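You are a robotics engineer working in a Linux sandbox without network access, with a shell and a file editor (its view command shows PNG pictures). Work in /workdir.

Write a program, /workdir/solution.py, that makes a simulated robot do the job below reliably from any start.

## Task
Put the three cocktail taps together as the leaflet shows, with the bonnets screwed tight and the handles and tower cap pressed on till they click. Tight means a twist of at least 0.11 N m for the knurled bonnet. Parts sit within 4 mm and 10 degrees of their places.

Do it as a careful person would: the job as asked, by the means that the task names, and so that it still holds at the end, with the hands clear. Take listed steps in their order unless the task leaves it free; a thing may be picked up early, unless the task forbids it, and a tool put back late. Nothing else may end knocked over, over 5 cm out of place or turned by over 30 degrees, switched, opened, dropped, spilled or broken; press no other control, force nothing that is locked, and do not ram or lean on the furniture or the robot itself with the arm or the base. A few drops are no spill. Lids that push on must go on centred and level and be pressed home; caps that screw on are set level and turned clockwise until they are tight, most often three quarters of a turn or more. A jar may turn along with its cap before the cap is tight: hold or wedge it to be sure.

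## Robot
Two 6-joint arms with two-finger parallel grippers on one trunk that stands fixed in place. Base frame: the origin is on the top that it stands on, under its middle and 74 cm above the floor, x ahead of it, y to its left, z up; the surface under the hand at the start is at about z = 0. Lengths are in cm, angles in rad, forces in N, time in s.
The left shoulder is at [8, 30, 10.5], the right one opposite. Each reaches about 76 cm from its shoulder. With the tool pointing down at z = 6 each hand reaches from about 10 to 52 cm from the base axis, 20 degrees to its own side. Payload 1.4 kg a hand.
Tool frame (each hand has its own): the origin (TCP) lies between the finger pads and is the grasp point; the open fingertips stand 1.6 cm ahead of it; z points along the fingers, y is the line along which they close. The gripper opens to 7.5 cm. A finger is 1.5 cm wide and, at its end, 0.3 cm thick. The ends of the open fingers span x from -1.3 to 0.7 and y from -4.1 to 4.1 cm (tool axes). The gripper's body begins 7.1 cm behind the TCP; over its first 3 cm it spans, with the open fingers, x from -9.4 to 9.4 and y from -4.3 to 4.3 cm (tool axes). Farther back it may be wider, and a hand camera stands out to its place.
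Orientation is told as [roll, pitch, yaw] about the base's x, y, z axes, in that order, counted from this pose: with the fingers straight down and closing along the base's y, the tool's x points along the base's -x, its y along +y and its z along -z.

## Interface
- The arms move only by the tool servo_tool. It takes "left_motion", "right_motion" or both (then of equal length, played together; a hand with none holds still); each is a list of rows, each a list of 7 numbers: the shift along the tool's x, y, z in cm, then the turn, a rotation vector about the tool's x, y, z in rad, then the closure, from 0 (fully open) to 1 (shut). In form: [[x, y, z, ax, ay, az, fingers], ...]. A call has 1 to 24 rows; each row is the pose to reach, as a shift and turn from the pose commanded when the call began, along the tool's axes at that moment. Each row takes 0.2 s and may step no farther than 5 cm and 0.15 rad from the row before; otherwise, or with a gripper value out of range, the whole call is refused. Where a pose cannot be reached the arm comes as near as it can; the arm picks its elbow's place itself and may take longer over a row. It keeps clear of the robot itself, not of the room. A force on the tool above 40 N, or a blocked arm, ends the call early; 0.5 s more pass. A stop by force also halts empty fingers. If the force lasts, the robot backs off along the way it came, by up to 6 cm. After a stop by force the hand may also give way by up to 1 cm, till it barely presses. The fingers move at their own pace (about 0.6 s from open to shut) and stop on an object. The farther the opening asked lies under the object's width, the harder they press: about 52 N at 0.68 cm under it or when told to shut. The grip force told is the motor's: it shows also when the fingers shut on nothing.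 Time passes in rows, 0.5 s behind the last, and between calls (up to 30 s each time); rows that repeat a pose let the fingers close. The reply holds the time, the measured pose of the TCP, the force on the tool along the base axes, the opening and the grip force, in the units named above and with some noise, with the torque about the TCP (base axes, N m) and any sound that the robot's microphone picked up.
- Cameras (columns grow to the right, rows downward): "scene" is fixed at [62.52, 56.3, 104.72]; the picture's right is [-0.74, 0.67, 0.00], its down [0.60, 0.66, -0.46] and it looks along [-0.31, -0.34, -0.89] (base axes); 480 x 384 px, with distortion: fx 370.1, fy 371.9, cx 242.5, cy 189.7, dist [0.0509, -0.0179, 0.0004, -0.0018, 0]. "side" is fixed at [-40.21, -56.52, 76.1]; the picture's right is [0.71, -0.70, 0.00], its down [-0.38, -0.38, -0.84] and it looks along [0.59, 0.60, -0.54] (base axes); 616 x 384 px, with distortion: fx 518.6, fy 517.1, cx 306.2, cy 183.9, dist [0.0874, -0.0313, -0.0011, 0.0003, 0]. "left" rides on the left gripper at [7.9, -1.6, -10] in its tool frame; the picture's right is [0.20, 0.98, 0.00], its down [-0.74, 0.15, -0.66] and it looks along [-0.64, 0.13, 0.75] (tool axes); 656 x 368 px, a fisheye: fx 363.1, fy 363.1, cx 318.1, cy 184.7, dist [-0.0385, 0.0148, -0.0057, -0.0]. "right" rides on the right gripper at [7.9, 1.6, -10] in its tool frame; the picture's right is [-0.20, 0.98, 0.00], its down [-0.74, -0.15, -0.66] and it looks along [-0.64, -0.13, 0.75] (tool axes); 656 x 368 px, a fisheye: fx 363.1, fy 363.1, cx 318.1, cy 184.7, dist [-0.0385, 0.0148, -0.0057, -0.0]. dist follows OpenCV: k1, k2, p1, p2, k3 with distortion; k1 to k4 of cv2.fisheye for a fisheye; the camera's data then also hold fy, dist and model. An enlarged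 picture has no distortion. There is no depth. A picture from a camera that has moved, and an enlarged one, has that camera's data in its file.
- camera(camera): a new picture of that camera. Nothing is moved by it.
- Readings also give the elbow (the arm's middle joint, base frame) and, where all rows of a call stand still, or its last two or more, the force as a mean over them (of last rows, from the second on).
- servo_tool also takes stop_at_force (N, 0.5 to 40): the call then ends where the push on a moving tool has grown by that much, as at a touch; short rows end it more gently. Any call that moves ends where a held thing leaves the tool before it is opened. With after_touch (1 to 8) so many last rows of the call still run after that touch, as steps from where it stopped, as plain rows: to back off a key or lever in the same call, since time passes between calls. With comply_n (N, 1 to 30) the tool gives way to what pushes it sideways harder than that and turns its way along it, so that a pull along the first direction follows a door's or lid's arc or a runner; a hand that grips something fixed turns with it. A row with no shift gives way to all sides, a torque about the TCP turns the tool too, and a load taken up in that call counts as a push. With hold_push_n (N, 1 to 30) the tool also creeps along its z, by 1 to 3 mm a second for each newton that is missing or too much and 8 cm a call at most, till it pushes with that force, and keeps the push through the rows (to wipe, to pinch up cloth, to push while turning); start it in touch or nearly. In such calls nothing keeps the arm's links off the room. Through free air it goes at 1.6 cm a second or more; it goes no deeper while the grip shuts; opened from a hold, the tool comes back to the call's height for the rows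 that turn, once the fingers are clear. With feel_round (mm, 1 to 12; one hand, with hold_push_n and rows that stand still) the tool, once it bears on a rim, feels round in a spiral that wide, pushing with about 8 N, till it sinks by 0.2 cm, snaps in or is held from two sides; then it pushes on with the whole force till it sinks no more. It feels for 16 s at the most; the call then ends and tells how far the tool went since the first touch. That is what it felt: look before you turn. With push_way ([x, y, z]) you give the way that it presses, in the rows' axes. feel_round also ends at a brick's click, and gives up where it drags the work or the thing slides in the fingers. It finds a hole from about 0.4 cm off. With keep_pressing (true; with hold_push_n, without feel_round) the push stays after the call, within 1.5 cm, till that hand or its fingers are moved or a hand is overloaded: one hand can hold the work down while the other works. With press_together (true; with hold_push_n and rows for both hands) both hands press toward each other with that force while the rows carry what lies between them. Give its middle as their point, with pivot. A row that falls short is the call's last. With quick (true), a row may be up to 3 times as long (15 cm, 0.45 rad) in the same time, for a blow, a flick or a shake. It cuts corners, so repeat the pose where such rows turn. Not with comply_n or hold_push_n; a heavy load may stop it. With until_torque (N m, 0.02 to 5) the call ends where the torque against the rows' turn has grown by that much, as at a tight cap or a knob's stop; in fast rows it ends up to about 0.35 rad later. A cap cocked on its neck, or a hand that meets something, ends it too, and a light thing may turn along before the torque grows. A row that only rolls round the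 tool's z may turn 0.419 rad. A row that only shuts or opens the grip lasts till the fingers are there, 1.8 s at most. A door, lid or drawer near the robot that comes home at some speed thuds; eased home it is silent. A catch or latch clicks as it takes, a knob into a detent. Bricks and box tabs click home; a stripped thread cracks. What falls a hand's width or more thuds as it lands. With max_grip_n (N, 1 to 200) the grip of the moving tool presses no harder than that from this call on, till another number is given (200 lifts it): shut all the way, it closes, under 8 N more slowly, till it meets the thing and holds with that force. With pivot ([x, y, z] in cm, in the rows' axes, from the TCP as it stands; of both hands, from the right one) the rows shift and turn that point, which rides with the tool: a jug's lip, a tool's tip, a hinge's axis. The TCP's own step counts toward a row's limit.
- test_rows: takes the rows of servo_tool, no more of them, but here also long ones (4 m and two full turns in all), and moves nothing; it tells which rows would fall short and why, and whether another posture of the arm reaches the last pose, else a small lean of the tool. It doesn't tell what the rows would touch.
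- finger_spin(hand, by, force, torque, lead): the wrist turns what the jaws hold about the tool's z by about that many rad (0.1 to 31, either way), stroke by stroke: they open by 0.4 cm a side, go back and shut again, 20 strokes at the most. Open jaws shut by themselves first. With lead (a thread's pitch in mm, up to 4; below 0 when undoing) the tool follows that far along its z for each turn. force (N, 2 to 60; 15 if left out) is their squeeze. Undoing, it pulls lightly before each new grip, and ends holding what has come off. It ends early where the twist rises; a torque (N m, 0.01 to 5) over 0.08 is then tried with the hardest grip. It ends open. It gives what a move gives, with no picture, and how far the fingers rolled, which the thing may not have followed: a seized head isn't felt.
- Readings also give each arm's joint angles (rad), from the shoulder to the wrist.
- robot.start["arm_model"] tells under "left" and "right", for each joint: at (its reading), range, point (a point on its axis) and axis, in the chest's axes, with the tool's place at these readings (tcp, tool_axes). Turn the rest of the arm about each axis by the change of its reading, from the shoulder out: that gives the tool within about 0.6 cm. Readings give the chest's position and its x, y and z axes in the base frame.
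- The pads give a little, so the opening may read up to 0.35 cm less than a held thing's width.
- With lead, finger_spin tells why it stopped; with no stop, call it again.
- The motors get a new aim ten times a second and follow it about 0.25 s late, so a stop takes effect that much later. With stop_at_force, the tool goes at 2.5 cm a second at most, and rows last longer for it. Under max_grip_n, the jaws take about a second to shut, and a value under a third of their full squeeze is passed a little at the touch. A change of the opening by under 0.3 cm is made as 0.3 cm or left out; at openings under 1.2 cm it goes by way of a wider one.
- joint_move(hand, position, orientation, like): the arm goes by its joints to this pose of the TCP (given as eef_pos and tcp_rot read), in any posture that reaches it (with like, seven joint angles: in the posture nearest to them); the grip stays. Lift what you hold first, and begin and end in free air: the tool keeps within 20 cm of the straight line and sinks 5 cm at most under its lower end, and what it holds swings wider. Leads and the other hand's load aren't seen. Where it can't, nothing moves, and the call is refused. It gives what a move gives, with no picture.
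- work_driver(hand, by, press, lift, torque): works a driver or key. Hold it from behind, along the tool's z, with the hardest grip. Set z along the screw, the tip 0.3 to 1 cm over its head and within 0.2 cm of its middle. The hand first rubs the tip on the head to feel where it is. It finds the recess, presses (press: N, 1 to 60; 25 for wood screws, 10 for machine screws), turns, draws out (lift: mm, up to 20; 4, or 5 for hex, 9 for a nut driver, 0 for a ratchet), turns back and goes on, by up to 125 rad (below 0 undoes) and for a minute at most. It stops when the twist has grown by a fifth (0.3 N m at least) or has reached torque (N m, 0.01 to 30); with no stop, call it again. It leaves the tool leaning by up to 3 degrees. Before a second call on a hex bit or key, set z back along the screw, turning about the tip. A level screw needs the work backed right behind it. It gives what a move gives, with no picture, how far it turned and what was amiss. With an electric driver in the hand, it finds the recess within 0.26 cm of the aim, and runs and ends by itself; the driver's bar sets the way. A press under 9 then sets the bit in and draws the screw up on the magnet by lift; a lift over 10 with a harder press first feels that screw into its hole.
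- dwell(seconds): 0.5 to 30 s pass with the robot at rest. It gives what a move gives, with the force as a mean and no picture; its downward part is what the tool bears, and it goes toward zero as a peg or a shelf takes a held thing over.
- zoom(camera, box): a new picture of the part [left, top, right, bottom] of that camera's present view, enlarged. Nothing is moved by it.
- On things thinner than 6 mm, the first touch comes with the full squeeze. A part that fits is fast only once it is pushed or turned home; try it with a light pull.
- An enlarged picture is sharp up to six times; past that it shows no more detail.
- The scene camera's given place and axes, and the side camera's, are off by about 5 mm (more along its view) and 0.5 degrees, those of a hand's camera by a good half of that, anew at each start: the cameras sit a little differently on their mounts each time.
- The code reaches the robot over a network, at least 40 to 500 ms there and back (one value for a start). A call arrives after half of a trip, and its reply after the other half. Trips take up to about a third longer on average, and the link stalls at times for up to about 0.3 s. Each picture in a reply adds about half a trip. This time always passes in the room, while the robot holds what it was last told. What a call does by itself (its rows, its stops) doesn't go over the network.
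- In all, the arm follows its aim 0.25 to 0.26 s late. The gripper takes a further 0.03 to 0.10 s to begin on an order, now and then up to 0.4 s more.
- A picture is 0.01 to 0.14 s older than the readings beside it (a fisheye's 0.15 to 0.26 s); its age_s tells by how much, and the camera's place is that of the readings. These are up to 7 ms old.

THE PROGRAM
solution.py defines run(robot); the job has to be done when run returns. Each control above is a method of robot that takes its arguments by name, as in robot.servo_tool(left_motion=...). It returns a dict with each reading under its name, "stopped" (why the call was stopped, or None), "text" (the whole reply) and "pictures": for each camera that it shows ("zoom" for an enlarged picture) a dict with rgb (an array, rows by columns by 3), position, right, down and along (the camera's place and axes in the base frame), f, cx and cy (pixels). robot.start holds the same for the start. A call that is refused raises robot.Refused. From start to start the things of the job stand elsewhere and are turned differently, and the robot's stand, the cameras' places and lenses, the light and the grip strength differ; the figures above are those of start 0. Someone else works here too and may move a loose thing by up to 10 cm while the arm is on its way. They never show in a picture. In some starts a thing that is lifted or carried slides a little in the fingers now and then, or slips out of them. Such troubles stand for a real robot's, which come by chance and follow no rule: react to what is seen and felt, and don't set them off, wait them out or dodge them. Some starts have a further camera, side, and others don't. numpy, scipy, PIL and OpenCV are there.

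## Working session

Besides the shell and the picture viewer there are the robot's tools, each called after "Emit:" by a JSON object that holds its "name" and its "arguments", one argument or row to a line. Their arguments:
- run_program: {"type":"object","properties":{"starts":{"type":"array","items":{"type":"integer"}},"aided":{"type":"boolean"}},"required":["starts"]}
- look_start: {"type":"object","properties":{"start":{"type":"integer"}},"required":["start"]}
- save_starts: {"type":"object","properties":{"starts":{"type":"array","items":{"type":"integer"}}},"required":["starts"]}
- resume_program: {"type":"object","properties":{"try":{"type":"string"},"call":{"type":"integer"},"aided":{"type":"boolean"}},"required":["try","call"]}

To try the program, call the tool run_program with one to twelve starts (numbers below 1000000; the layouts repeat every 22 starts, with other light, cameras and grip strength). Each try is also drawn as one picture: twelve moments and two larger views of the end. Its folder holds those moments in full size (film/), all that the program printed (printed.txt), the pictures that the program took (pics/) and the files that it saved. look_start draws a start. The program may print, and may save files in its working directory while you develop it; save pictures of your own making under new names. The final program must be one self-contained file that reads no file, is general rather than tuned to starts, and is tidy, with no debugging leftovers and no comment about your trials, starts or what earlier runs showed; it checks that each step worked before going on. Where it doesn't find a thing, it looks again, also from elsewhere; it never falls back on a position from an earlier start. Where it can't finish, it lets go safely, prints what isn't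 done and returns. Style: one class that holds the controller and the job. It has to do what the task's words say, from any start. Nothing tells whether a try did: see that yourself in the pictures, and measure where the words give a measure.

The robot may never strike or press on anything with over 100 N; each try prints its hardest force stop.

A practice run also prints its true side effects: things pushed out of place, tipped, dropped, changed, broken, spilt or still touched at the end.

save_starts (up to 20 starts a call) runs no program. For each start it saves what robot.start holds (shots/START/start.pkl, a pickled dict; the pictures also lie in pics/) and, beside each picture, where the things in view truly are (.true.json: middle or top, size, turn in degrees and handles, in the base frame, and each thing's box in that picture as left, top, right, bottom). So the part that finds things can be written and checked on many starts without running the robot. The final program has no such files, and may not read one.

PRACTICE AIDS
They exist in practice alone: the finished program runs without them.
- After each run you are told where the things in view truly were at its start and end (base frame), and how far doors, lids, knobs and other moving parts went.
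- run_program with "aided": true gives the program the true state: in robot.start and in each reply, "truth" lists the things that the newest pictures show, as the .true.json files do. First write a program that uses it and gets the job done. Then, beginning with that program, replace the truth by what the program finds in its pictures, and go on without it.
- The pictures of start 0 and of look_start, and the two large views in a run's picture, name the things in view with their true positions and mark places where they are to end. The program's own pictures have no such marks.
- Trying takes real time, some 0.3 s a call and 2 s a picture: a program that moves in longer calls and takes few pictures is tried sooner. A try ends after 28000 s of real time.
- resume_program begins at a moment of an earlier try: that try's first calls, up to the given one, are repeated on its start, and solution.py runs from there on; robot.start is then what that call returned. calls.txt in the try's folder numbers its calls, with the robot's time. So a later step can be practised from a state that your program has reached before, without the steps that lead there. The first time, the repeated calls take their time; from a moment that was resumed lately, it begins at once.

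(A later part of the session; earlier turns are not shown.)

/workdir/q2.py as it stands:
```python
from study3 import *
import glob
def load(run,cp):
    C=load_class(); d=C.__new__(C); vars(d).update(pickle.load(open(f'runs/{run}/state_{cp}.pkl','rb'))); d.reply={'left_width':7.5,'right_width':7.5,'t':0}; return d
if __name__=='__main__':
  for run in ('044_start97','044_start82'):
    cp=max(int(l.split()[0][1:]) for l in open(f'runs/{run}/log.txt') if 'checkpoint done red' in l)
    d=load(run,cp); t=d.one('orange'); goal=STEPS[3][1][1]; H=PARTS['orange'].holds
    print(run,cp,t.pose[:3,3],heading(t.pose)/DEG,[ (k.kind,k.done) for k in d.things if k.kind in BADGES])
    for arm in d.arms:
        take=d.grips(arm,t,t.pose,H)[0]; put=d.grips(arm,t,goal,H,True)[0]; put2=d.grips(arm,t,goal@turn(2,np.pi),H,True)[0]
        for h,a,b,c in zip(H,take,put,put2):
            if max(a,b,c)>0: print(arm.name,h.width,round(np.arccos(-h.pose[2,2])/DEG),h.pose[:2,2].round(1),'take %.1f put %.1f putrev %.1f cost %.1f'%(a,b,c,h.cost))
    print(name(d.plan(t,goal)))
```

```bash
cd /workdir && cat src/f_work.py | tail -n +331
```

```text
            pose = place @ inv(thing.grip)
            pose = shift(*farther * pose[:2, 2] / norm(pose[:2, 2])) @ pose
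            self.approach(arm, pose, sorted({depth + 0.5, snug + 0.5, snug + 0.25})[::-1], 0.06)
            self.lower(arm, pose)
            self.measure_grip(arm, 0)
            off = (self.pose_of(thing) - place)[:3, 3]
            if norm(off[:2]) < 0.6 and off[2] < 0.55:
                return
            self.slide(arm, shift(*(self.tool(arm) - pose)[:2, 3], lift) @ pose, step=0.4)
        arm.barred.append(self.joints_for(arm, pose))
        raise Setback("the %s does not go in" % thing.kind)

    def lower(self, arm, pose):
        """Lowers the held thing till it bears. Where that is too early, it feels round for the hole."""
        self.slide(arm, shift(z=-0.3) @ pose, step=0.25, stop_at_force=10)
        height = self.tool(arm)[2, 3] - pose[2, 3]
        if height > 0.45:
            k = np.linspace(0, 1, 23)
            spiral = 0.4 * np.minimum(k / 0.6, (1 - k) / 0.3).clip(0, 1) * np.exp(6j * np.pi * k)
            self.follow(arm, np.array([shift(p.real, p.imag, height - 0.5) @ pose for p in spiral]))
            self.slide(arm, shift(z=-0.3) @ pose, step=0.25, stop_at_force=10)

    def press_home(self, thing):
        """Presses on a thing's top with the shut fingers, harder and harder, till it clicks.
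        The soft joints are aimed beyond their places by just so much that the push is straight down."""
        top = apply(thing.pose, Z * (BOUNDS[thing.kind][1, 2] - 0.5))
        prod = self.prod(thing, self.touches(top, -Z, 75 if thing.kind == "handle" else 20), 0 * Z)
        if prod.value < -9:
            raise Setback("no finger gets at the %s to press it" % thing.kind)
        arm = prod.arm
        pose = self.reach_for(arm, thing, prod.begin, 0)
        self.approach(arm, pose, (0, -0.4), 0.1)
        aim = slack = self.joints(arm)
        per_newton = give(aim)
        for force in range(0, 32, 4):
            height = self.tool(arm)[2, 3] - pose[2, 3]
            if self.clicked() or height < -1.3 - 0.1 * force:
                break
            last, aim = aim, aim + 4 * per_newton + self.joints_for(arm, shift(z=height) @ pose) - self.joints(arm)
            if self.shift_aim(arm, last, aim):
                slack = aim
                break
        self.shift_aim(arm, aim, slack)
        self.withdraw(arm)
        if not self.clicked():
            raise Setback("the %s did not click" % thing.kind)

    def shift_aim(self, arm, old, new):
        """Moves the posture that the arm aims for, wherever it stands itself."""
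        return self.play(arm, [*arm.read @ inv(chain(old)[6]) @ chain(spaced([old, new], 0.8))[6]])

    def clicked(self):
        return any("snap" in sound or "click" in sound for sound in self.sounds)

    def release(self, arm, pose):
        thing, arm.held = arm.held, None
        thing.pose = pose
        thing.lost = thing.fell = pose[2, 2] < 0.7
        self.open_to(arm, thing.hold.opening)
        self.withdraw(arm)

    def withdraw(self, arm):
        self.slide(arm, shift(z=2) @ self.tool(arm) @ shift(z=-3))

    # ------------------------------------------------------------ pushing the tray and the grate home

    def push_home(self, thing, goal):
        """Prods the tray or the grate till it sinks into its place. Where it lies beside that, it is lined up first."""
        part = PARTS[thing.kind]
        half = BOUNDS[thing.kind][1] - 0.5
        for _ in range(10):
            goal = max(alike(thing.kind, goal), key=lambda M: M[:3, 0] @ thing.pose[:3, 0])
            if self.sight_long(thing, goal):
                return
            error = untwist(inv(levelled(thing.pose, 0)) @ levelled(goal, 0))[[0, 1, 5]] * [1, 1, GYRATION]
            height, slopes = thing.pose[2, 3] - goal[2, 3], thing.pose[2, :2] * half[:2]
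            if height + np.abs(slopes).sum() < 0.4 and norm(error[:2]) < 0.28:
                return
            lateral = error * (np.abs(error) < max(np.abs(error[:2]).max(), 1.5))
            errors = [lateral] * int(height - np.abs(slopes).sum() > 0.3 and norm(lateral) > 0.12) + [error]
            downhill = np.r_[-0.3 * np.clip(2 * slopes / part.depth, -1, 1), 0]
            if not any(self.nudge(thing, error + downhill) for error in errors):
                break
        thing.placed = False
        raise Setback("the %s does not settle in its place" % thing.kind)

    def nudge(self, thing, error):
        """Pushes a flat thing at that of its faces which takes out most of an error (x, y, turn * GYRATION).
        Gives whether a finger got at one."""
        faces = PARTS[thing.kind].faces
        effects = np.array([np.r_[way[:2], np.cross(spot, way)[2] / GYRATION] for spot, way in faces])
        gains = effects @ error / norm(effects, axis=1)
        best = Record(value=-99)
        for i in np.argsort(-gains):
            worth = 12 * gains[i] / gains.max()
            if gains[i] > 0.4 * gains.max() and worth + 3 > best.value:
                spot, way, _ = pushes(thing.kind, thing.pose)[i]
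                prod = self.prod(thing, self.touches(spot, way), effects[i] @ error * way)
                prod.value, prod.effect = prod.value + worth, effects[i] * gains[i] / norm(effects[i])
                best = max(best, prod, key=lambda prod: prod.value)
        if best.value > 0:
            self.push(thing, best, 8)
            thing.pose = thing.pose @ shift(*best.effect[:2]) @ turn(2, best.effect[2] / GYRATION)
        return best.value > 0

    def push(self, thing, prod, force):
        """Moves a thing with the shut fingers: from its side, with some force at most, or pressing on its top."""
        arm = prod.arm
        begin = self.reach_for(arm, thing, prod.begin, 0)
        self.approach(arm, begin, (2.0, 0), 0.15)
        if prod.way[2]:
            self.slide(arm, shift(z=-1) @ begin, step=0.25, stop_at_force=force)
            q = self.joints_for(arm, line(self.tool(arm), shift(*prod.move) @ self.tool(arm)))
            pressed = [p + 5 * give(p) for p in q]
            self.play(arm, chain(np.vstack([spaced([q[0], pressed[0]], 0.6)[1:], [pressed[0]] * 4,
                                            spaced([*pressed, q[-1]], 0.6)]))[6])
        else:
            for _ in range(2):
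                if self.slide(arm, shift(*0.6 * prod.way + prod.move) @ begin, step=0.3, stop_at_force=force):
                    break
        self.slide(arm, shift(*-(0.3 + prod.way[2] ** 2) * prod.way) @ self.tool(arm))
        self.withdraw(arm)

    def pushed_on(self, thing, start, ways, arm, tried, count=4):
        """The new poses, nearest to an arm and in the open, to which one more push takes a thing from the ends
        of some ways of pushes. Spots at which it has not left its start so far count less."""
        kind, solids = thing.kind, self.solids([thing]) + self.room
        foot = self.foot(arm, arm.flaws)[:2, 3]

        def gap(pose):
            return min(distance(apply(pose, HULLS[kind]) + 0.3 * Z, solids).min(), 0)

        def promise(pose):
            headroom = distance(middle_of(kind, pose) + np.outer((3, 7, 11), Z), solids).clip(0, 7).mean()
            return headroom - max(abs(norm(apply(pose, HULLS[kind])[:, :2] - foot, axis=1).min() - 35), 10)

        options, further = [], []
        for way in ways:
            for number, (spot, press, towards) in enumerate(pushes(kind, way.pose)):
                idle = sum(shove.number == number and norm((shove.pose - start)[:3, 3]) < 1.5 for shove in thing.shoves)
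                touch = Record(way=way, spot=spot, press=press, number=number, idle=idle, prods=None)
                for toward in towards:
                    passed = islice(pushed(kind, way.pose, spot, toward), 8 if press[2] else 6 if kind in FLAT else 4)
                    free = list(takewhile(lambda pose, least=gap(way.pose) - 0.1: gap(pose) > least, passed))
                    options += [(promise(pose) - 6 * max(idle - 1, 0), pose, touch, 3 * n * toward)
                                for n, pose in enumerate(free[1::2], 1)]
        for worth, pose, touch, move in sorted(options, key=lambda option: -option[0]):
            key, thing.pose = (arm.name, *(pose[:2] * [5, 5, 5, 0.4]).round().ravel()), touch.way.pose
            if len(further) < 3 * count and key not in tried:
                touch.prods = touch.prods or self.touches(touch.spot, touch.press, 45 if touch.press[2] else 15)
                prod = self.prod(thing, touch.prods, move)
                if prod.value > -9:
                    tried.add(key)
                    further.append(Record(
                        pose=pose, promise=worth, ease=min(touch.way.ease, prod.value + touch.press[2] - touch.idle),
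                        first=touch.way.first or altered(prod, number=touch.number, pose=start, after=pose)))
        return sorted(further, key=lambda way: -way.promise - way.ease)[:count]

    def shove(self, thing, goal):
        """Makes the first of some pushes that take a thing from where no hand can grasp it to where one can."""
        start, tried = thing.pose, set()
        searches, best = [[Record(pose=start, first=None, ease=3)]] * 2, Record(value=-99)
        for _ in range(8):
            searches = [self.pushed_on(thing, start, ways, arm, tried) for arm, ways in zip(self.arms, searches)]
            for way in sum(searches, []):
                thing.pose = way.pose
                way.value = self.plan(thing, goal).value + 2 * way.ease + self.random.random()
                best = max(best, way, key=lambda way: way.value)
            if best.value > -9:
                break
        thing.pose = start
        if best.value > -9:
            thing.shoves.append(best.first)
            self.push(thing, best.first, 20)
            thing.pose = best.first.after
        thing.lost = thing.fell = True
        if best.value < -9:
            raise Setback("no arm can carry the %s to its place" % thing.kind)

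    def touches(self, spot, way, best=15):
        """For each arm, the free tool poses from which the shut fingers can press on a spot, rated by their
        room and by how near they are to the best tilt. Where they are scarce, they are sought more finely."""
        for step in (15, 6):
            tilt, yaw, roll = np.mgrid[-20:90:step * 2 / 3, 0:360:step, -60:61:step].reshape(3, -1)
            poses, found = shift(*spot) @ pointing(tilt, yaw) @ turn(0, roll * DEG) @ shift(z=-1.5), []
            for arm in self.arms:
                some = self.in_range(arm, poses)
                some = some[::1 + len(some) // 900]
                begin, above = touching(poses[some], spot - 0.6 * way, way)
                free = self.freedom(arm, begin, 0, [], [(0, 0), (2.5, 0), (2, 3)])
                cost, ok = above + (np.abs(tilt - best) + np.abs(roll))[some] / 60, free > 0
                found.append(Record(arm=arm, way=way, begin=begin[ok], free=free[ok], cost=cost[ok]))
            if sum(len(touch.free) for touch in found) > 3:
                break
        return found

    def prod(self, thing, touches, move):
        """The best of some touches for moving a thing along."""
        best = Record(value=-99)
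        for touch in touches:
            free = touch.free.copy()
            for part in np.linspace(move, 0 * move, 1 + int(norm(move) / 2.5 + 0.9)):
                poses = shift(*0.6 * touch.way + part) @ touch.begin[free > 0]
                room = self.freedom(touch.arm, poses, 0, [thing], [(0, 0), (2, 3)])
                free[free > 0] = np.minimum(free[free > 0], room)
            prods = [Record(value=free[i] - touch.cost[i], arm=touch.arm, begin=touch.begin[i], way=touch.way,
                            move=move) for i in np.flatnonzero(free > 0)]
            best = max([best, *prods], key=lambda prod: prod.value)
        return best

    # ------------------------------------------------------------ screwing

    def choose_stroke(self, thing):
        """The arm, the hold and the tool poses, a step apart, of a long clockwise stroke on a thing."""
        options = []
        for arm, hold in product(self.arms, PARTS[thing.kind].holds):
            poses = shift(*thing.pose[:3, 3]) @ turn(2, -np.arange(-24, 48) * STROKE_STEP) @ hold.pose
            free = self.freedom(arm, poses, hold.opening, [thing], [(0, 0), (-THREAD, 0), (2, 3)]) > 1.6
            ends = np.flatnonzero(np.diff(np.r_[False, free, False])).reshape(-1, 2)
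            options += [(min(b - a, 21) - 4 * hold.cost + (b - a) / 10, arm, hold, poses[a:b])
                        for a, b in ends if b - a > 4]
        if not options:
            raise Setback("no arm can turn the %s" % thing.kind)
        _, arm, hold, poses = max(options, key=lambda option: option[0])
        spare = max(len(poses) - 21, 0) // 2
        return arm, hold, poses[spare:spare + 21]

    def follow(self, arm, poses, **options):
        """Moves the tool through poses in the world, once the fingers are where they should be."""
        return self.play(arm, [arm.read, *chain(self.joints_for(arm, poses))[6]], **options)

    def stroke(self, arm, poses, axis):
        """Turns the gripped bonnet through these tool poses. Gives how many it got through, and whether it is tight."""
        stop = self.follow(arm, poses[[*range(1, len(poses)), -1]], hold_push_n=3, until_torque=0.15,
                           push_way=[*map(float, -self.tool(arm)[2, :3])])
        steps = norm(untwist(inv(poses) @ self.tool(arm))[:, 3:], axis=1).argmin()
        if "torque" not in str(stop) or steps > len(poses) - 3:
            return steps, False
        self.follow(arm, axis @ turn(2, -np.array([3, 6, 9, 12, 12]) * DEG) @ inv(axis) @ self.tool(arm))
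        return steps, True

    def screw(self, thing, goal):
        """Turns a bonnet down till two strokes running find it tight.
        The light grip slips before the thread can strip."""
        arm, hold, poses = self.choose_stroke(thing)
        self.reach_for(arm, thing, poses[0], hold.opening)
        self.approach(arm, poses[0], (1.5, 0), 0.1)
        turned = firm = 0
        while firm < 2 and turned < 5 * 360 * DEG:
            self.grasp(arm, hold.width, 25)
            steps, tight = self.stroke(arm, poses, shift(*goal[:3, 3]))
            firm = tight * (1 + firm * (steps < 3))
            turned += STROKE_STEP * max(steps, 2)
            poses = shift(z=-THREAD * steps * STROKE_STEP / (TURNS * 360 * DEG)) @ poses
            arm.width, arm.squeeze = hold.opening, None
            if self.follow(arm, shift(z=0.6) @ poses[[steps, *range(steps, -1, -1), 0]], stop_at_force=25):
                self.withdraw(arm)
                raise Setback("the %s hand met something as it turned back" % arm.name)
            self.approach(arm, poses[0], (0,), 0.15)
        self.withdraw(arm)
        thing.pose = shift(z=-THREAD) @ goal
        if firm < 2:
            raise Setback("the bonnet does not get tight")
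        if turned < 0.8 * TURNS * 360 * DEG:        # tight so soon, it may sit askew on its thread
            self.sight_place(arm, goal[:3, 3])
            if not self.sight_on_tower(arm, thing) or thing.pose[2, 3] > goal[2, 3] - THREAD / 2:
                raise Setback("the bonnet did not go down")
```

```bash
cd /workdir && cat src/d_motion.py src/g_job.py
```

```text
Setback = RuntimeError      # a step did not go as planned and has to be tried anew
TROUBLES = (Setback, ValueError)


class TapAssembly:
    """The controller of the two arms and the job."""

    def __init__(self, robot):
        self.robot = robot
        self.reply = robot.start
        self.random = np.random.default_rng(0)
        self.sounds = []
        self.stand = np.eye(4)      # the robot's base frame in the world
        self.cameras = [Record(name=name, lens=picture)
                        for name, picture in robot.start["pictures"].items() if name not in SIDE]
        self.things = []
        self.piece = None           # the thing that is being mounted
        self.todo = sum(STEPS, [])
        self.room = []
        self.unseen = []            # where things may stand that are not found yet
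        self.doubts = []            # finds that have shown only once: (thing, its pose before, the sight)
        self.arms = []
        for hand in SIDE:
            arm = Record(name=hand, lens=robot.start["pictures"][hand], width=7.5, squeeze=None, held=None,
                         flaws=USUAL_FLAWS, sights=[], drift=np.eye(4), barred=[])
            arm.read = read_pose(robot.start, hand)
            arm.eye = inv(self.footing(arm) @ arm.read) @ make_view(arm.lens).pose      # the camera in the tool frame
            self.arms.append(arm)

    # ------------------------------------------------------------ where the arms truly are

    @staticmethod
    def footing(arm):
        return shift(6, 30 * SIDE[arm.name])

    def foot(self, arm, flaws):
        return arm.drift @ self.stand @ self.footing(arm) @ twist(flaws[:6])

    @staticmethod
    def bend(q, flaws):
        """How far the joints truly stand from their readings: offsets, and sag under the links' weight."""
        return np.r_[0, flaws[6:11]] + gravity_torques(q) @ (np.eye(4, 6, 1) * flaws[11:, None])

    def frames(self, arm, q, flaws=None):
        flaws = arm.flaws if flaws is None else flaws
        foot = self.foot(arm, flaws)
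        return [foot @ F for F in chain(q + self.bend(q, flaws))]

    @staticmethod
    def joints(arm):
        return solve_joints(arm.read)

    @staticmethod
    def within_limits(q):
        return bool(((q > LIMITS[0] - 0.005) & (q < LIMITS[1] + 0.005)).all())

    def tool(self, arm):
        return self.frames(arm, self.joints(arm))[6]

    def joints_for(self, arm, poses):
        """The readings at which the tool truly stands at these poses."""
        true = q = solve_joints(inv(self.foot(arm, arm.flaws)) @ poses)
        for _ in range(2):
            q = true - self.bend(q, arm.flaws)
        return q

    def learn(self, arm, view, seen, truly, doubt):
        """Refits the arm's flaws, given that a thing that truly stands at a pose, within doubt, was seen."""
        cover = inv(seen.info + np.diag([0.01] * 3 + [1.0] * 3)) + np.diag(np.square(doubt))
        arm.sights.append((view.joints, inv(self.frames(arm, view.joints)[6]) @ seen.pose, inv(truly),
                           inv(np.linalg.cholesky(cover))))
        q, in_tool, back, weight = (np.array(v) for v in zip(*arm.sights))

        def misfit(flaws):
            off = weight @ untwist(back @ self.frames(arm, q, flaws)[6] @ in_tool)[..., None]
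            return np.r_[off.ravel(), (flaws - USUAL_FLAWS) / FLAW_SPREAD]

        arm.flaws = least_squares(misfit, arm.flaws, x_scale=FLAW_SPREAD, loss="soft_l1", f_scale=2, max_nfev=20).x

    # ------------------------------------------------------------ keeping clear

    def balls(self, arm, q, width, load=None):
        """Middles (posture, ball, xyz) and radii of the balls that make up an arm and its load."""
        F = self.frames(arm, q)
        groups = [(6, hand_balls(arm.name, width))] + [(i, np.array(b)) for i, b in LINK_BALLS.items()]
        if load is not None:
            points = HULLS[load.kind]
            cell = max(np.ptp(points, axis=0).max() / 12, 0.7)
            points = apply(load.grip, points[np.unique(np.round(points / cell), axis=0, return_index=True)[1]])
            groups.append((6, np.c_[points, np.full(len(points), 0.1)]))
        middles = [b[:, :3] @ np.swapaxes(F[i][:, :3, :3], 1, 2) + F[i][:, None, :3, 3] for i, b in groups]
        return np.concatenate(middles, 1), np.concatenate([b[:, 3] for _, b in groups])

    def gaps(self, arm, q, width, load=None, but=(), finesse=1.0, alone=False):
        """For each posture, the arm's gaps to its joints' limits, to itself, to the room, to where things are unseen,
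        to the things and to the other arm. The fingers' gaps count finesse times."""
        wrist = SHOULDER[0] + np.sin(q[:, 1:4].cumsum(1)) @ [UPPER_ARM, FOREARM, WRIST]
        spare = np.minimum(np.minimum(q - LIMITS[0], LIMITS[1] - q).min(1), 0.4 * q[:, 2] ** 2)
        gaps = np.tile(np.nan_to_num(np.minimum(150 * spare - 4, wrist - 4), nan=-9.0), (6, 1))
        ok = gaps[0] > -5
        if not ok.any():
            return gaps
        middles, radii = self.balls(arm, q[ok], width, load)
        far = np.array([middles[..., 2], *np.full((3, *middles.shape[:2]), 99.0)])
        for i, S in [(0, S) for S in self.room] + [(1, S) for S in self.unseen]:
            far[i] = np.minimum(far[i], (middles @ S[:, :3].T - S[:, 3]).max(2))
        for thing in self.things:
            if thing.lost or thing is arm.held or any(thing is b for b in but):
                continue
            local = apply(inv(thing.pose), middles)
            lo, hi = BOUNDS[thing.kind]
            near = np.maximum(lo - local, local - hi).max(2) < radii + 3
            if near.any():
                far[2, near] = np.minimum(far[2, near], distance(local[near], SHAPES[thing.kind].solids))
        for other in self.arms:
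            if other is not arm and not alone:
                their, sizes = self.balls(other, self.joints(other)[None], other.width, other.held)
                near = np.maximum(their[0].min(0) - middles, middles - their[0].max(0)).max(2) < 12
                far[3, near] = (cdist(middles[near], their[0]) - sizes - 2).min(1, initial=99)
        far -= radii
        far[..., :FINGER_BALLS] *= finesse
        upper = np.flatnonzero(radii == LINK_BALLS[1][0][3])
        hand = middles[:, FINGER_BALLS:upper[0], None] - middles[:, None, upper]
        own = (norm(hand, axis=3) - radii[FINGER_BALLS:upper[0], None] - radii[upper]).min((1, 2))
        gaps[1:, ok] = [np.minimum(own, 2 * leeway(arm.name, q[ok]) - 0.3), *far.min(2)]
        return gaps

    def route(self, arm, start, goal):
        """Postures between which the arm goes freely from start to goal."""
        ends = np.array([start, goal])
        if not self.within_limits(goal):
            raise Setback("a pose is out of the %s arm's reach" % arm.name)
        slack = self.gaps(arm, ends, arm.width, arm.held) - 0.15
        slack = np.maximum(slack.min(0), np.minimum(slack, 0.5))
        barred = [q for q in arm.barred if not near_any(q, ends)]

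        def blocked(q):
            need = np.minimum((slack[:, None] + 0.12 * norm((q[:, None] - ends) * LEVERS, axis=2)).min(2), 2.2)
            return (self.gaps(arm, q, arm.width, arm.held) < need).any(0) | near_any(q, barred)

        def free(path):
            return not blocked(spaced(path, 1.5)).any()

        def toll(q):
            """A way counts more where it raises or tips a load."""
            if not arm.held:
                return np.ones(len(q))
            load = self.frames(arm, np.vstack([ends, q]))[6] @ arm.held.grip
            return 1 + np.maximum(load[2:, 2, 3] - load[:2, 2, 3].max() - 3, 0) / 3 \
                + 5 * norm(load[2:, :3, 2] - load[1, :3, 2], axis=1)

        def effort(path):
            q = spaced(path, 4)
            return norm(np.diff(q, axis=0) * LEVERS, axis=1) @ np.convolve(toll(q), (1, 1), "valid")

        if free(ends):
            return ends
        q, ways = ends, []
        for wide in (0.15, 0.3, *[0.6] * 14):
            more = self.scatter(arm, ends, wide)
            q = np.vstack([q, more[~blocked(more)]])
            path = cheapest_way(q, toll(q), free)
            ways += [] if path is None else [path]
            if ways and (toll(ways[-1]).max() < 2.5 or len(ways) > 7):
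                break
        if not ways:
            raise Setback("no free way for the %s arm" % arm.name)
        path = min(ways, key=effort)
        least = effort(path)
        for _ in range(20 * len(path)):         # takes out detours, of all joints or of some
            q = spaced(path, 5)
            i, j = np.sort(self.random.choice(len(q), 2, replace=False))
            some = self.random.random(6) < self.random.choice((0.3, 1))
            part = np.where(some, np.linspace(q[i], q[j], j + 1 - i), q[i:j + 1])
            other = np.vstack([q[:i], part, q[j + 1:]])
            if effort(other) < 0.98 * least and free(part):
                path, least = other, effort(other)
        return path

    def scatter(self, arm, ends, wide, count=1000):
        """Postures about the way between two. In many of them a load is only shifted and turned level."""
        share = self.random.uniform(-0.1, 1.1, (count, 1)).clip(0, 1)
        noise = self.random.normal(size=(count, 6)) * wide
        q = ends[0] + share * (ends[1] - ends[0]) + noise * self.random.random((count, 1)) * 1.5
        if arm.held:
            way = line(*self.frames(arm, ends)[6] @ arm.held.grip)
            way = way[(share[:, 0] * (len(way) - 1)).astype(int)]
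            loads = turn(2, 2.5 * noise[:, 3]) @ way
            loads[:, :3, 3] = way[:, :3, 3] + noise[:, :3] * [22, 22, 6] + 2 * Z
            q = np.vstack([q[:count // 3], self.joints_for(arm, loads @ inv(arm.held.grip))])
        return q[np.isfinite(q).all(1)]

    # ------------------------------------------------------------ moving

    def call(self, name, **arguments):
        try:
            reply = getattr(self.robot, name)(**arguments)
        except self.robot.Refused as refusal:
            raise Setback("the robot refused a call: %s" % refusal) from None
        if "t" in reply:
            self.reply = reply
            for arm in self.arms:
                arm.read = read_pose(reply, arm.name)
        self.sounds += [line for line in reply["text"].splitlines() if line.startswith("heard")]
        return reply

    def play(self, arm, poses, **options):
        """Sends poses in the arm's own frame as rows. Gives why the arm stopped short, if it did."""
        closure = 1 - (arm.width if arm.squeeze is None else arm.squeeze) / 7.5
        aim = arm.read
        poses = [P for A, B in zip([aim, *poses], poses) for P in line(A, B, 4.5, 0.145)[1:]]
        for i in range(0, len(poses), 24):
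            rows = [[*map(float, untwist(inv(aim) @ P)), float(closure)] for P in poses[i:i + 24]]
            reply = self.call("servo_tool", **{arm.name + "_motion": rows}, **options)
            aim = poses[i:i + 24][-1]
            stop = reply["stopped"] or next((k for k in reply if "out of reach" in k), None)
            if arm.held and self.reply[arm.name + "_width"] < arm.held.hold.width / 2:
                thing, arm.held = arm.held, None
                thing.pose, thing.lost, thing.fell = shift(*(thing.pose + 2 * self.tool(arm))[:3, 3] / 3), True, True
                raise Setback("the %s slipped out of the fingers" % thing.kind)
            if stop:
                return stop
        return None

    def travel(self, arm, goal):
        """Goes to a posture by a free way."""
        self.swing(arm, self.route(arm, self.joints(arm), goal))

    def swing(self, arm, path):
        q = spaced(path, 0.3)
        poses = chain(q)[6]
        steps = untwist(inv(poses[:-1]) @ poses[1:])
        way = np.r_[0, np.maximum(norm(steps[:, :3], axis=1) / 3.0, norm(steps[:, 3:], axis=1) / 0.11).cumsum()]
        marks = np.linspace(0, way[-1], 2 + int(way[-1]))[1:]
        rows = list(poses[np.searchsorted(way, marks - 1e-9)])
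        stop = self.play(arm, rows + rows[-1:] * 2)
        if stop:
            ahead = norm((q - self.joints(arm)) * LEVERS, axis=1).argmin() + 12
            arm.barred.append(q[min(ahead, len(q) - 1)])
            raise Setback("the %s arm stopped on its way: %s" % (arm.name, stop))

    def slide(self, arm, goal, step=1.0, rest=2, **options):
        """Moves the tool straight to a pose in the world. Gives why it stopped short, if it did."""
        way = self.joints_for(arm, line(self.tool(arm), goal, 0.2))[1:]
        end = next(filter(self.within_limits, way[::-1]), self.joints(arm))
        rows = list(line(arm.read, chain(end)[6], step, 0.06)[1:])
        return self.play(arm, rows + rows[-1:] * rest, **options) or "out of reach" * (not self.within_limits(way[-1]))

    def open_to(self, arm, width):
        if arm.squeeze is not None or abs(width - arm.width) > 0.05:
            arm.width, arm.squeeze = width, None
            self.play(arm, [arm.read] * 2)

    # ------------------------------------------------------------ the job

    def next_move(self, kind, goal):
        """The best move toward a goal of any loose thing of a kind. One that sits on the tower comes first."""
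        things = [thing for thing in self.things if thing.kind == kind and not (thing.done or thing.lost)]
        for arm in self.arms:
            arm.drift = np.eye(4)
        return max((self.plan(thing, goal) for thing in list(filter(self.on_tower, things)) or things),
                   key=lambda move: move.value, default=Record(value=-99, thing=None))

    def best_order(self, step):
        """The order of a step's parts in which they are least in each other's way."""
        options = []
        for order in permutations(step):
            before, values = [dict(vars(thing)) for thing in self.things], []
            for kind, goal in order:
                move = self.next_move(kind, goal)
                values.append(move.value)
                if move.value > -9:
                    move.thing.pose, move.thing.done = goal, True
            for thing, state in zip(self.things, before):
                vars(thing).update(state)
            options.append((min(values) + 0.2 * sum(values), order))
            if min(values) > 2:
                break
        return max(options, key=lambda option: option[0])[1]

    def one(self, kind):
        return next(thing for thing in self.things if thing.kind == kind)

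    def place_for(self, kind, goal):
        """The grate's place goes by where the tray has settled."""
        return levelled(self.one("tray").pose, goal[2, 3]) if kind == "grate" else goal

    def bring(self, kind, goal):
        """Carries a thing of a kind to its goal, by way of stations where it has to be taken anew."""
        for _ in range(16):
            for thing in self.missing(["stocked rack", kind]):
                if thing.lost:
                    self.find_again(thing)
            if self.piece and self.piece.placed:
                return
            if not any(arm.held for arm in self.arms):
                move = self.next_move(kind, self.place_for(kind, goal))
                self.piece = move.thing
                if move.value < -9:
                    if any(arm.barred for arm in self.arms):
                        self.unbar()
                    elif self.piece:
                        self.shove(self.piece, goal)
                    continue
                if kind == "grate" and self.piece.shoves:       # the hand has passed close by the tray
                    self.piece.shoves = []
                    self.push_home(self.one("tray"), STEPS[0][0][1])
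                    continue
                self.piece.move = move
                self.fetch(move.arm, move.thing, move.hold)
            self.sounds, move = [], self.piece.move
            self.put(move.arm, move.place)
            self.piece.placed = move.final
        raise Setback("the %s does not get to its place" % kind)

    def check_seat(self, thing, goal):
        """Makes sure that a small thing sits in its place."""
        near = [arm for arm in self.arms if norm((self.tool(arm) - goal)[:3, 3]) < 15
                and self.shows_face(thing, self.tool(arm) @ arm.eye)]
        for arm in near + [None]:
            arm = arm or self.face(thing)
            self.sight_place(arm, goal[:3, 3] + Z * PARTS[thing.kind].depth)
            if self.sight_on_tower(arm, thing):
                break
        else:
            thing.lost, thing.fell, thing.placed = True, True, False
            raise Setback("the %s does not show in its place" % thing.kind)
        off = middle_of(thing.kind, thing.pose) - middle_of(thing.kind, goal)
        if off[2] > 0.7 or norm(off[:2]) > 0.6 or thing.pose[2, 2] < np.cos(12 * DEG):
            thing.placed = False
            raise Setback("the %s has not sunk into its place" % thing.kind)
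        thing.pose = goal

    def fasten(self, thing, goal):
        part = PARTS[thing.kind]
        if part.aside:
            self.push_home(thing, self.place_for(thing.kind, goal))
        else:
            self.check_seat(thing, goal)
            if thing.kind == "bonnet":
                self.screw(thing, goal)
            if part.click and not self.clicked():
                self.press_home(thing)
            thing.pose = shift(z=-THREAD * (thing.kind == "bonnet")) @ goal
        thing.done = True

    def free_hands(self, loaded_too):
        for arm in self.arms:
            if arm.held is None and arm.squeeze is not None:
                self.open_to(arm, min(max(arm.width, self.reply[arm.name + "_width"] + 1), 7.5))
                self.withdraw(arm)
            elif arm.held and loaded_too:
                self.set_aside(arm)

    def mount(self, kind, goal):
        """Brings a thing of a kind to its goal and makes it fast there."""
        self.unbar()

        def attempt(n):
            self.free_hands(n % 3 == 2)
            self.bring(kind, goal)
            self.fasten(self.piece, goal)

        if not self.persist(attempt, 12):
            raise Setback("the %s could not be mounted" % kind)
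        self.piece = None
        self.todo = [(k, place) for k, place in self.todo if k != kind or norm((place - goal)[:3, 3]) > 2]

    def unbar(self):
        for arm in self.arms:
            arm.barred = []

    def persist(self, attempt, times):
        """Makes numbered attempts till one gets through. Gives whether one did."""
        for n in range(times):
            unseen = list(self.unseen)
            try:
                attempt(n)
                return True
            except TROUBLES as trouble:
                self.unseen = unseen
                self.report(trouble)
        return False

    def report(self, trouble):
        print("Setback:", trouble)

    def get_ready(self, attempt):
        """Draws the arms back, each time to another side, and finds the tower."""
        for arm in self.arms:
            q, goal = self.joints(arm), self.parking(arm) * [1 - attempt, 1, 1, 1, 1, 1]
            self.swing(arm, [q, np.r_[q[0], goal[1:]], goal])
        self.find_tower()

    def assemble(self, attempt):
        for step in STEPS:
            for kind, goal in self.best_order(step):
                self.mount(kind, goal)

    def stand_back(self, attempt):
        """Sets down what a hand still holds, at last just where it is, and takes both hands clear."""
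        for arm in self.arms:
            if arm.held and attempt > 1:
                self.slide(arm, shift(z=-self.pose_of(arm.held)[2, 3]) @ self.tool(arm), stop_at_force=10)
                self.release(arm, self.pose_of(arm.held))
        self.free_hands(True)
        self.use(None)

    def work(self):
        if self.persist(self.get_ready, 3) and self.persist(self.survey, 4):
            self.persist(self.assemble, 1)
        self.persist(self.stand_back, 4)
        if self.todo:
            print("Not done:", ", ".join(kind + " badge" * (kind in BADGES) for kind, _ in self.todo))
        else:
            print("All parts are mounted.")


def run(robot):
    TapAssembly(robot).work()
```

```bash
cd /workdir && cat st6.py; echo ------; cat st7.py; echo -----; cat q9.py; echo ----; cat x11.py; nproc; grep -n "seatz\|traya\|trayb\|\"ga\"\|\"gb\"" params.json
```

```text
from st5 import *
for S in map(int,sys.argv[1:]):
    L=S%22; tw=(50.5,-9.3,-90) if L in(9,16) else (39.3,{13:.5,17:.5,2:-9.5,10:-9.5}.get(L,10.5),0)
    d=truthworld(S,tw); row=[]; B=inv(d.stand)
    for step in STEPS[:1]:
        kind,goal=step[0]; t=d.one(kind); t.pose=max(alike(kind,t.pose),key=lambda M:M[0,0]); m=d.plan(t,goal); p=B@m.place
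        row.append('(%.0f %.0f %d)->(%.0f %.0f %d) '%(*(B@t.pose)[:2,3],heading(t.pose)/DEG,*p[:2,3],heading(m.place)/DEG)+sim(d,kind,goal))
    print(S,L,' | '.join(row),flush=True)
------
from st5 import *
np.set_printoptions(precision=2,suppress=True,linewidth=200)
d=truthworld(0,(39.3,10.5,0)); kind,goal=STEPS[0][0]; t=d.one(kind); a=d.arms[0]; part=PARTS[kind]
for tilt in (-10,0,10,20,23,25,27,30):
    h=holds((0,11.87,0),.35,(tilt,),10,(0,),floor=.65,out=Y)[0]
    P=goal@shift(*(part.aside*h.out+part.depth*Z))@h.pose
    q=d.joints_for(a,np.array([shift(z=u)@P@shift(z=-b) for u,b in [(0,0),(3,0),(2,3)]]))
    print(tilt,q[0],d.gaps(a,q,h.opening,but=[t],finesse=12,alone=True).T[:,:5].ravel())
-----
from q2 import *
np.set_printoptions(precision=2,suppress=True,linewidth=200)
run,cp,lo,hi=sys.argv[1],*map(int,sys.argv[2:5]); hand=sys.argv[5] if len(sys.argv)>5 else 'left'
d=load(run,cp); L=pickle.load(open(f'runs/{run}/log.pkl','rb')); a=d.arms[hand=='right']; a.drift=np.eye(4)
for n,name_,kw,r in L['log']:
    if lo<=n<=hi and 't' in r and name_!='zoom':
        a.read=read_pose(r,hand); q=d.joints(a)[None]; w=r[hand+'_width']
        g=d.gaps(a,q,w,but=[t for t in d.things if t.kind in FLAT],alone=True)[:,0]
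        m,rad=d.balls(a,q,w); room=np.min([(m[0]@S[:,:3].T-S[:,3]).max(1) for S in d.room],0)-rad; i=room.argmin()
        tw=distance(m[0],SHAPES['tower'].solids)-rad; j=tw.argmin()
        print(n,q[0],'gaps',g[:5],'lee %.1f'%leeway(hand,q)[0],'room ball',i,apply(inv(d.stand),m[0,i]),'tower ball',j,m[0,j],'F',r[hand+'_wrist_force'],r[hand+'_ft_torque'],r['stopped'] and r['stopped'][:30])
        T=d.tool(a); C=apply(T,[(x,y,z) for x in(-9.4,-7,-5) for y in(-4.3,4.3) for z in(-5.8,-7.1,-10.1)]); dd=distance(C,SHAPES['tower'].solids); print('     corner',C[dd.argmin()],dd.min().round(2),dd.argmin(),'tcp',T[:3,3])
----
def experiment(d):
    if not STATE: assert d.persist(d.get_ready,3) and d.persist(d.survey,4); d.checkpoint('ready')
    def go(n):
        for step in STEPS[:2]:
            step=[(k,g) for k,g in step if any(k==k2 and norm((g-g2)[:3,3])<1 for k2,g2 in d.todo)]
            for kind,goal in (d.best_order(step) if len(step)>1 else step):
                d.say('STEP',kind,goal[:3,3]); d.mount(kind,goal); d.checkpoint('done '+kind)
    d.persist(go,1); d.persist(d.stand_back,4); print('LEFT',[k for k,g in d.todo])
2
1:{"t0x": 0.5417, "t0z": 1.5317999999999998, "b0x": -0.633, "b0z": 1.4764, "a0x": 0.5823999999999999, "a0y": 0.2748, "a0z": 1.6021999999999998, "a1x": 0.5969, "a1y": 0.7706, "a1z": -1.1898, "a2x": 0.6053, "a2y": 2.0352, "a2z": -4.2201, "b1x": -1.2809, "b1y": -0.0145, "b1z": 0.6727000000000001, "b2x": -4.2947, "b2y": 0.1674, "b2z": -2.7293000000000003, "sp": 7.8, "fx": -10.027, "fz": 19.4, "fro": 0.999, "fri": 0.667, "sx": -4.795, "sz": 19.999, "sw": 0.685, "sl": 1.381, "hw": 0.272, "hl": 0.916, "colz": 19.965, "cr": 2.577, "cri": 2.218, "bx0": -6.561, "bx1": -3.041, "by": 10.753, "bz0": 14.701, "bz1": 18.513, "br": 0.414, "px0": -17.2755, "px1": 3.7035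, "py": 13.5372, "pz": 0.372, "wx0": -4.7223, "wx1": 2.1508, "wy": 11.5453, "wz": 0.6, "wr": 0.48, "fr": 3.4433, "footz": 1.0556, "az": 16.4, "ar": 1.1, "seatx": -12.1, "seata": 4.68, "seatb": 12.1867, "seatz": 1.2237, "sp0x": -12.6455, "sp1x": -13.0275, "sp0r": 0.507, "sp1r": 0.4601, "dr": 2.478, "dt": 0.3093, "dz": 4.0188, "tabw": 0.88, "tabt": 0.2, "tabb": 0.8, "tabz": 0, "rx0": 7.5, "rx1": 7.5, "ry": 10.5, "rx2": 7.5, "rx3": 7.5, "ry2": 10.5, "holdz": 2.7, "traya": 4.5, "trayb": 12, "trayc": 4.249, "trayd": 11.7839, "trayz": 0.1389, "ga": 4.05, "gb": 11.5, "gh": 1.5, "gta": 1.18, "gtb": 0.52, "gtz": 3.17, "gty": 11.0, "c0r": 2.195, "c0z": 0.8469, "c1r": 2.665, "c1z": 1.9551, "c2r": 1.775, "c2z": 2.5909, "c3z": 2.9, "l0r": 0.55, "l1r": 0.6549, "l1z": 0.1, "l2z": 1.1886, "l2r": 0.4032, "l3z": 1.5549, "l4z": 4.4844, "l3r": 0.2769, "ur": 0.935, "uz": 0.96, "ur2": 0.896, "uz0": 1.0003, "uh": 0.492, "nr": 1.427, "nz": 1.7136, "nr2": 1.088, "nz0": 0.05, "nh": 0.46, "h0r": 0.8874, "h0z": 1.5321, "h1r": 0.7447, "h2r": 0.9976, "h2z": 3.8, "h3r": 1.1841, "h3z": 4.9236, "h4r": 1.176, "h4z": 7.394, "h5r": 0.8787, "pz0": 0, "pr": 0.2599, "uH": 1.0, "gs": 10.57, "gw": 0.28, "rima": 4.49, "rimb": 11.99, "trayl": 0.18, "h5z": 7.9689, "ur3": 0.935}
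```

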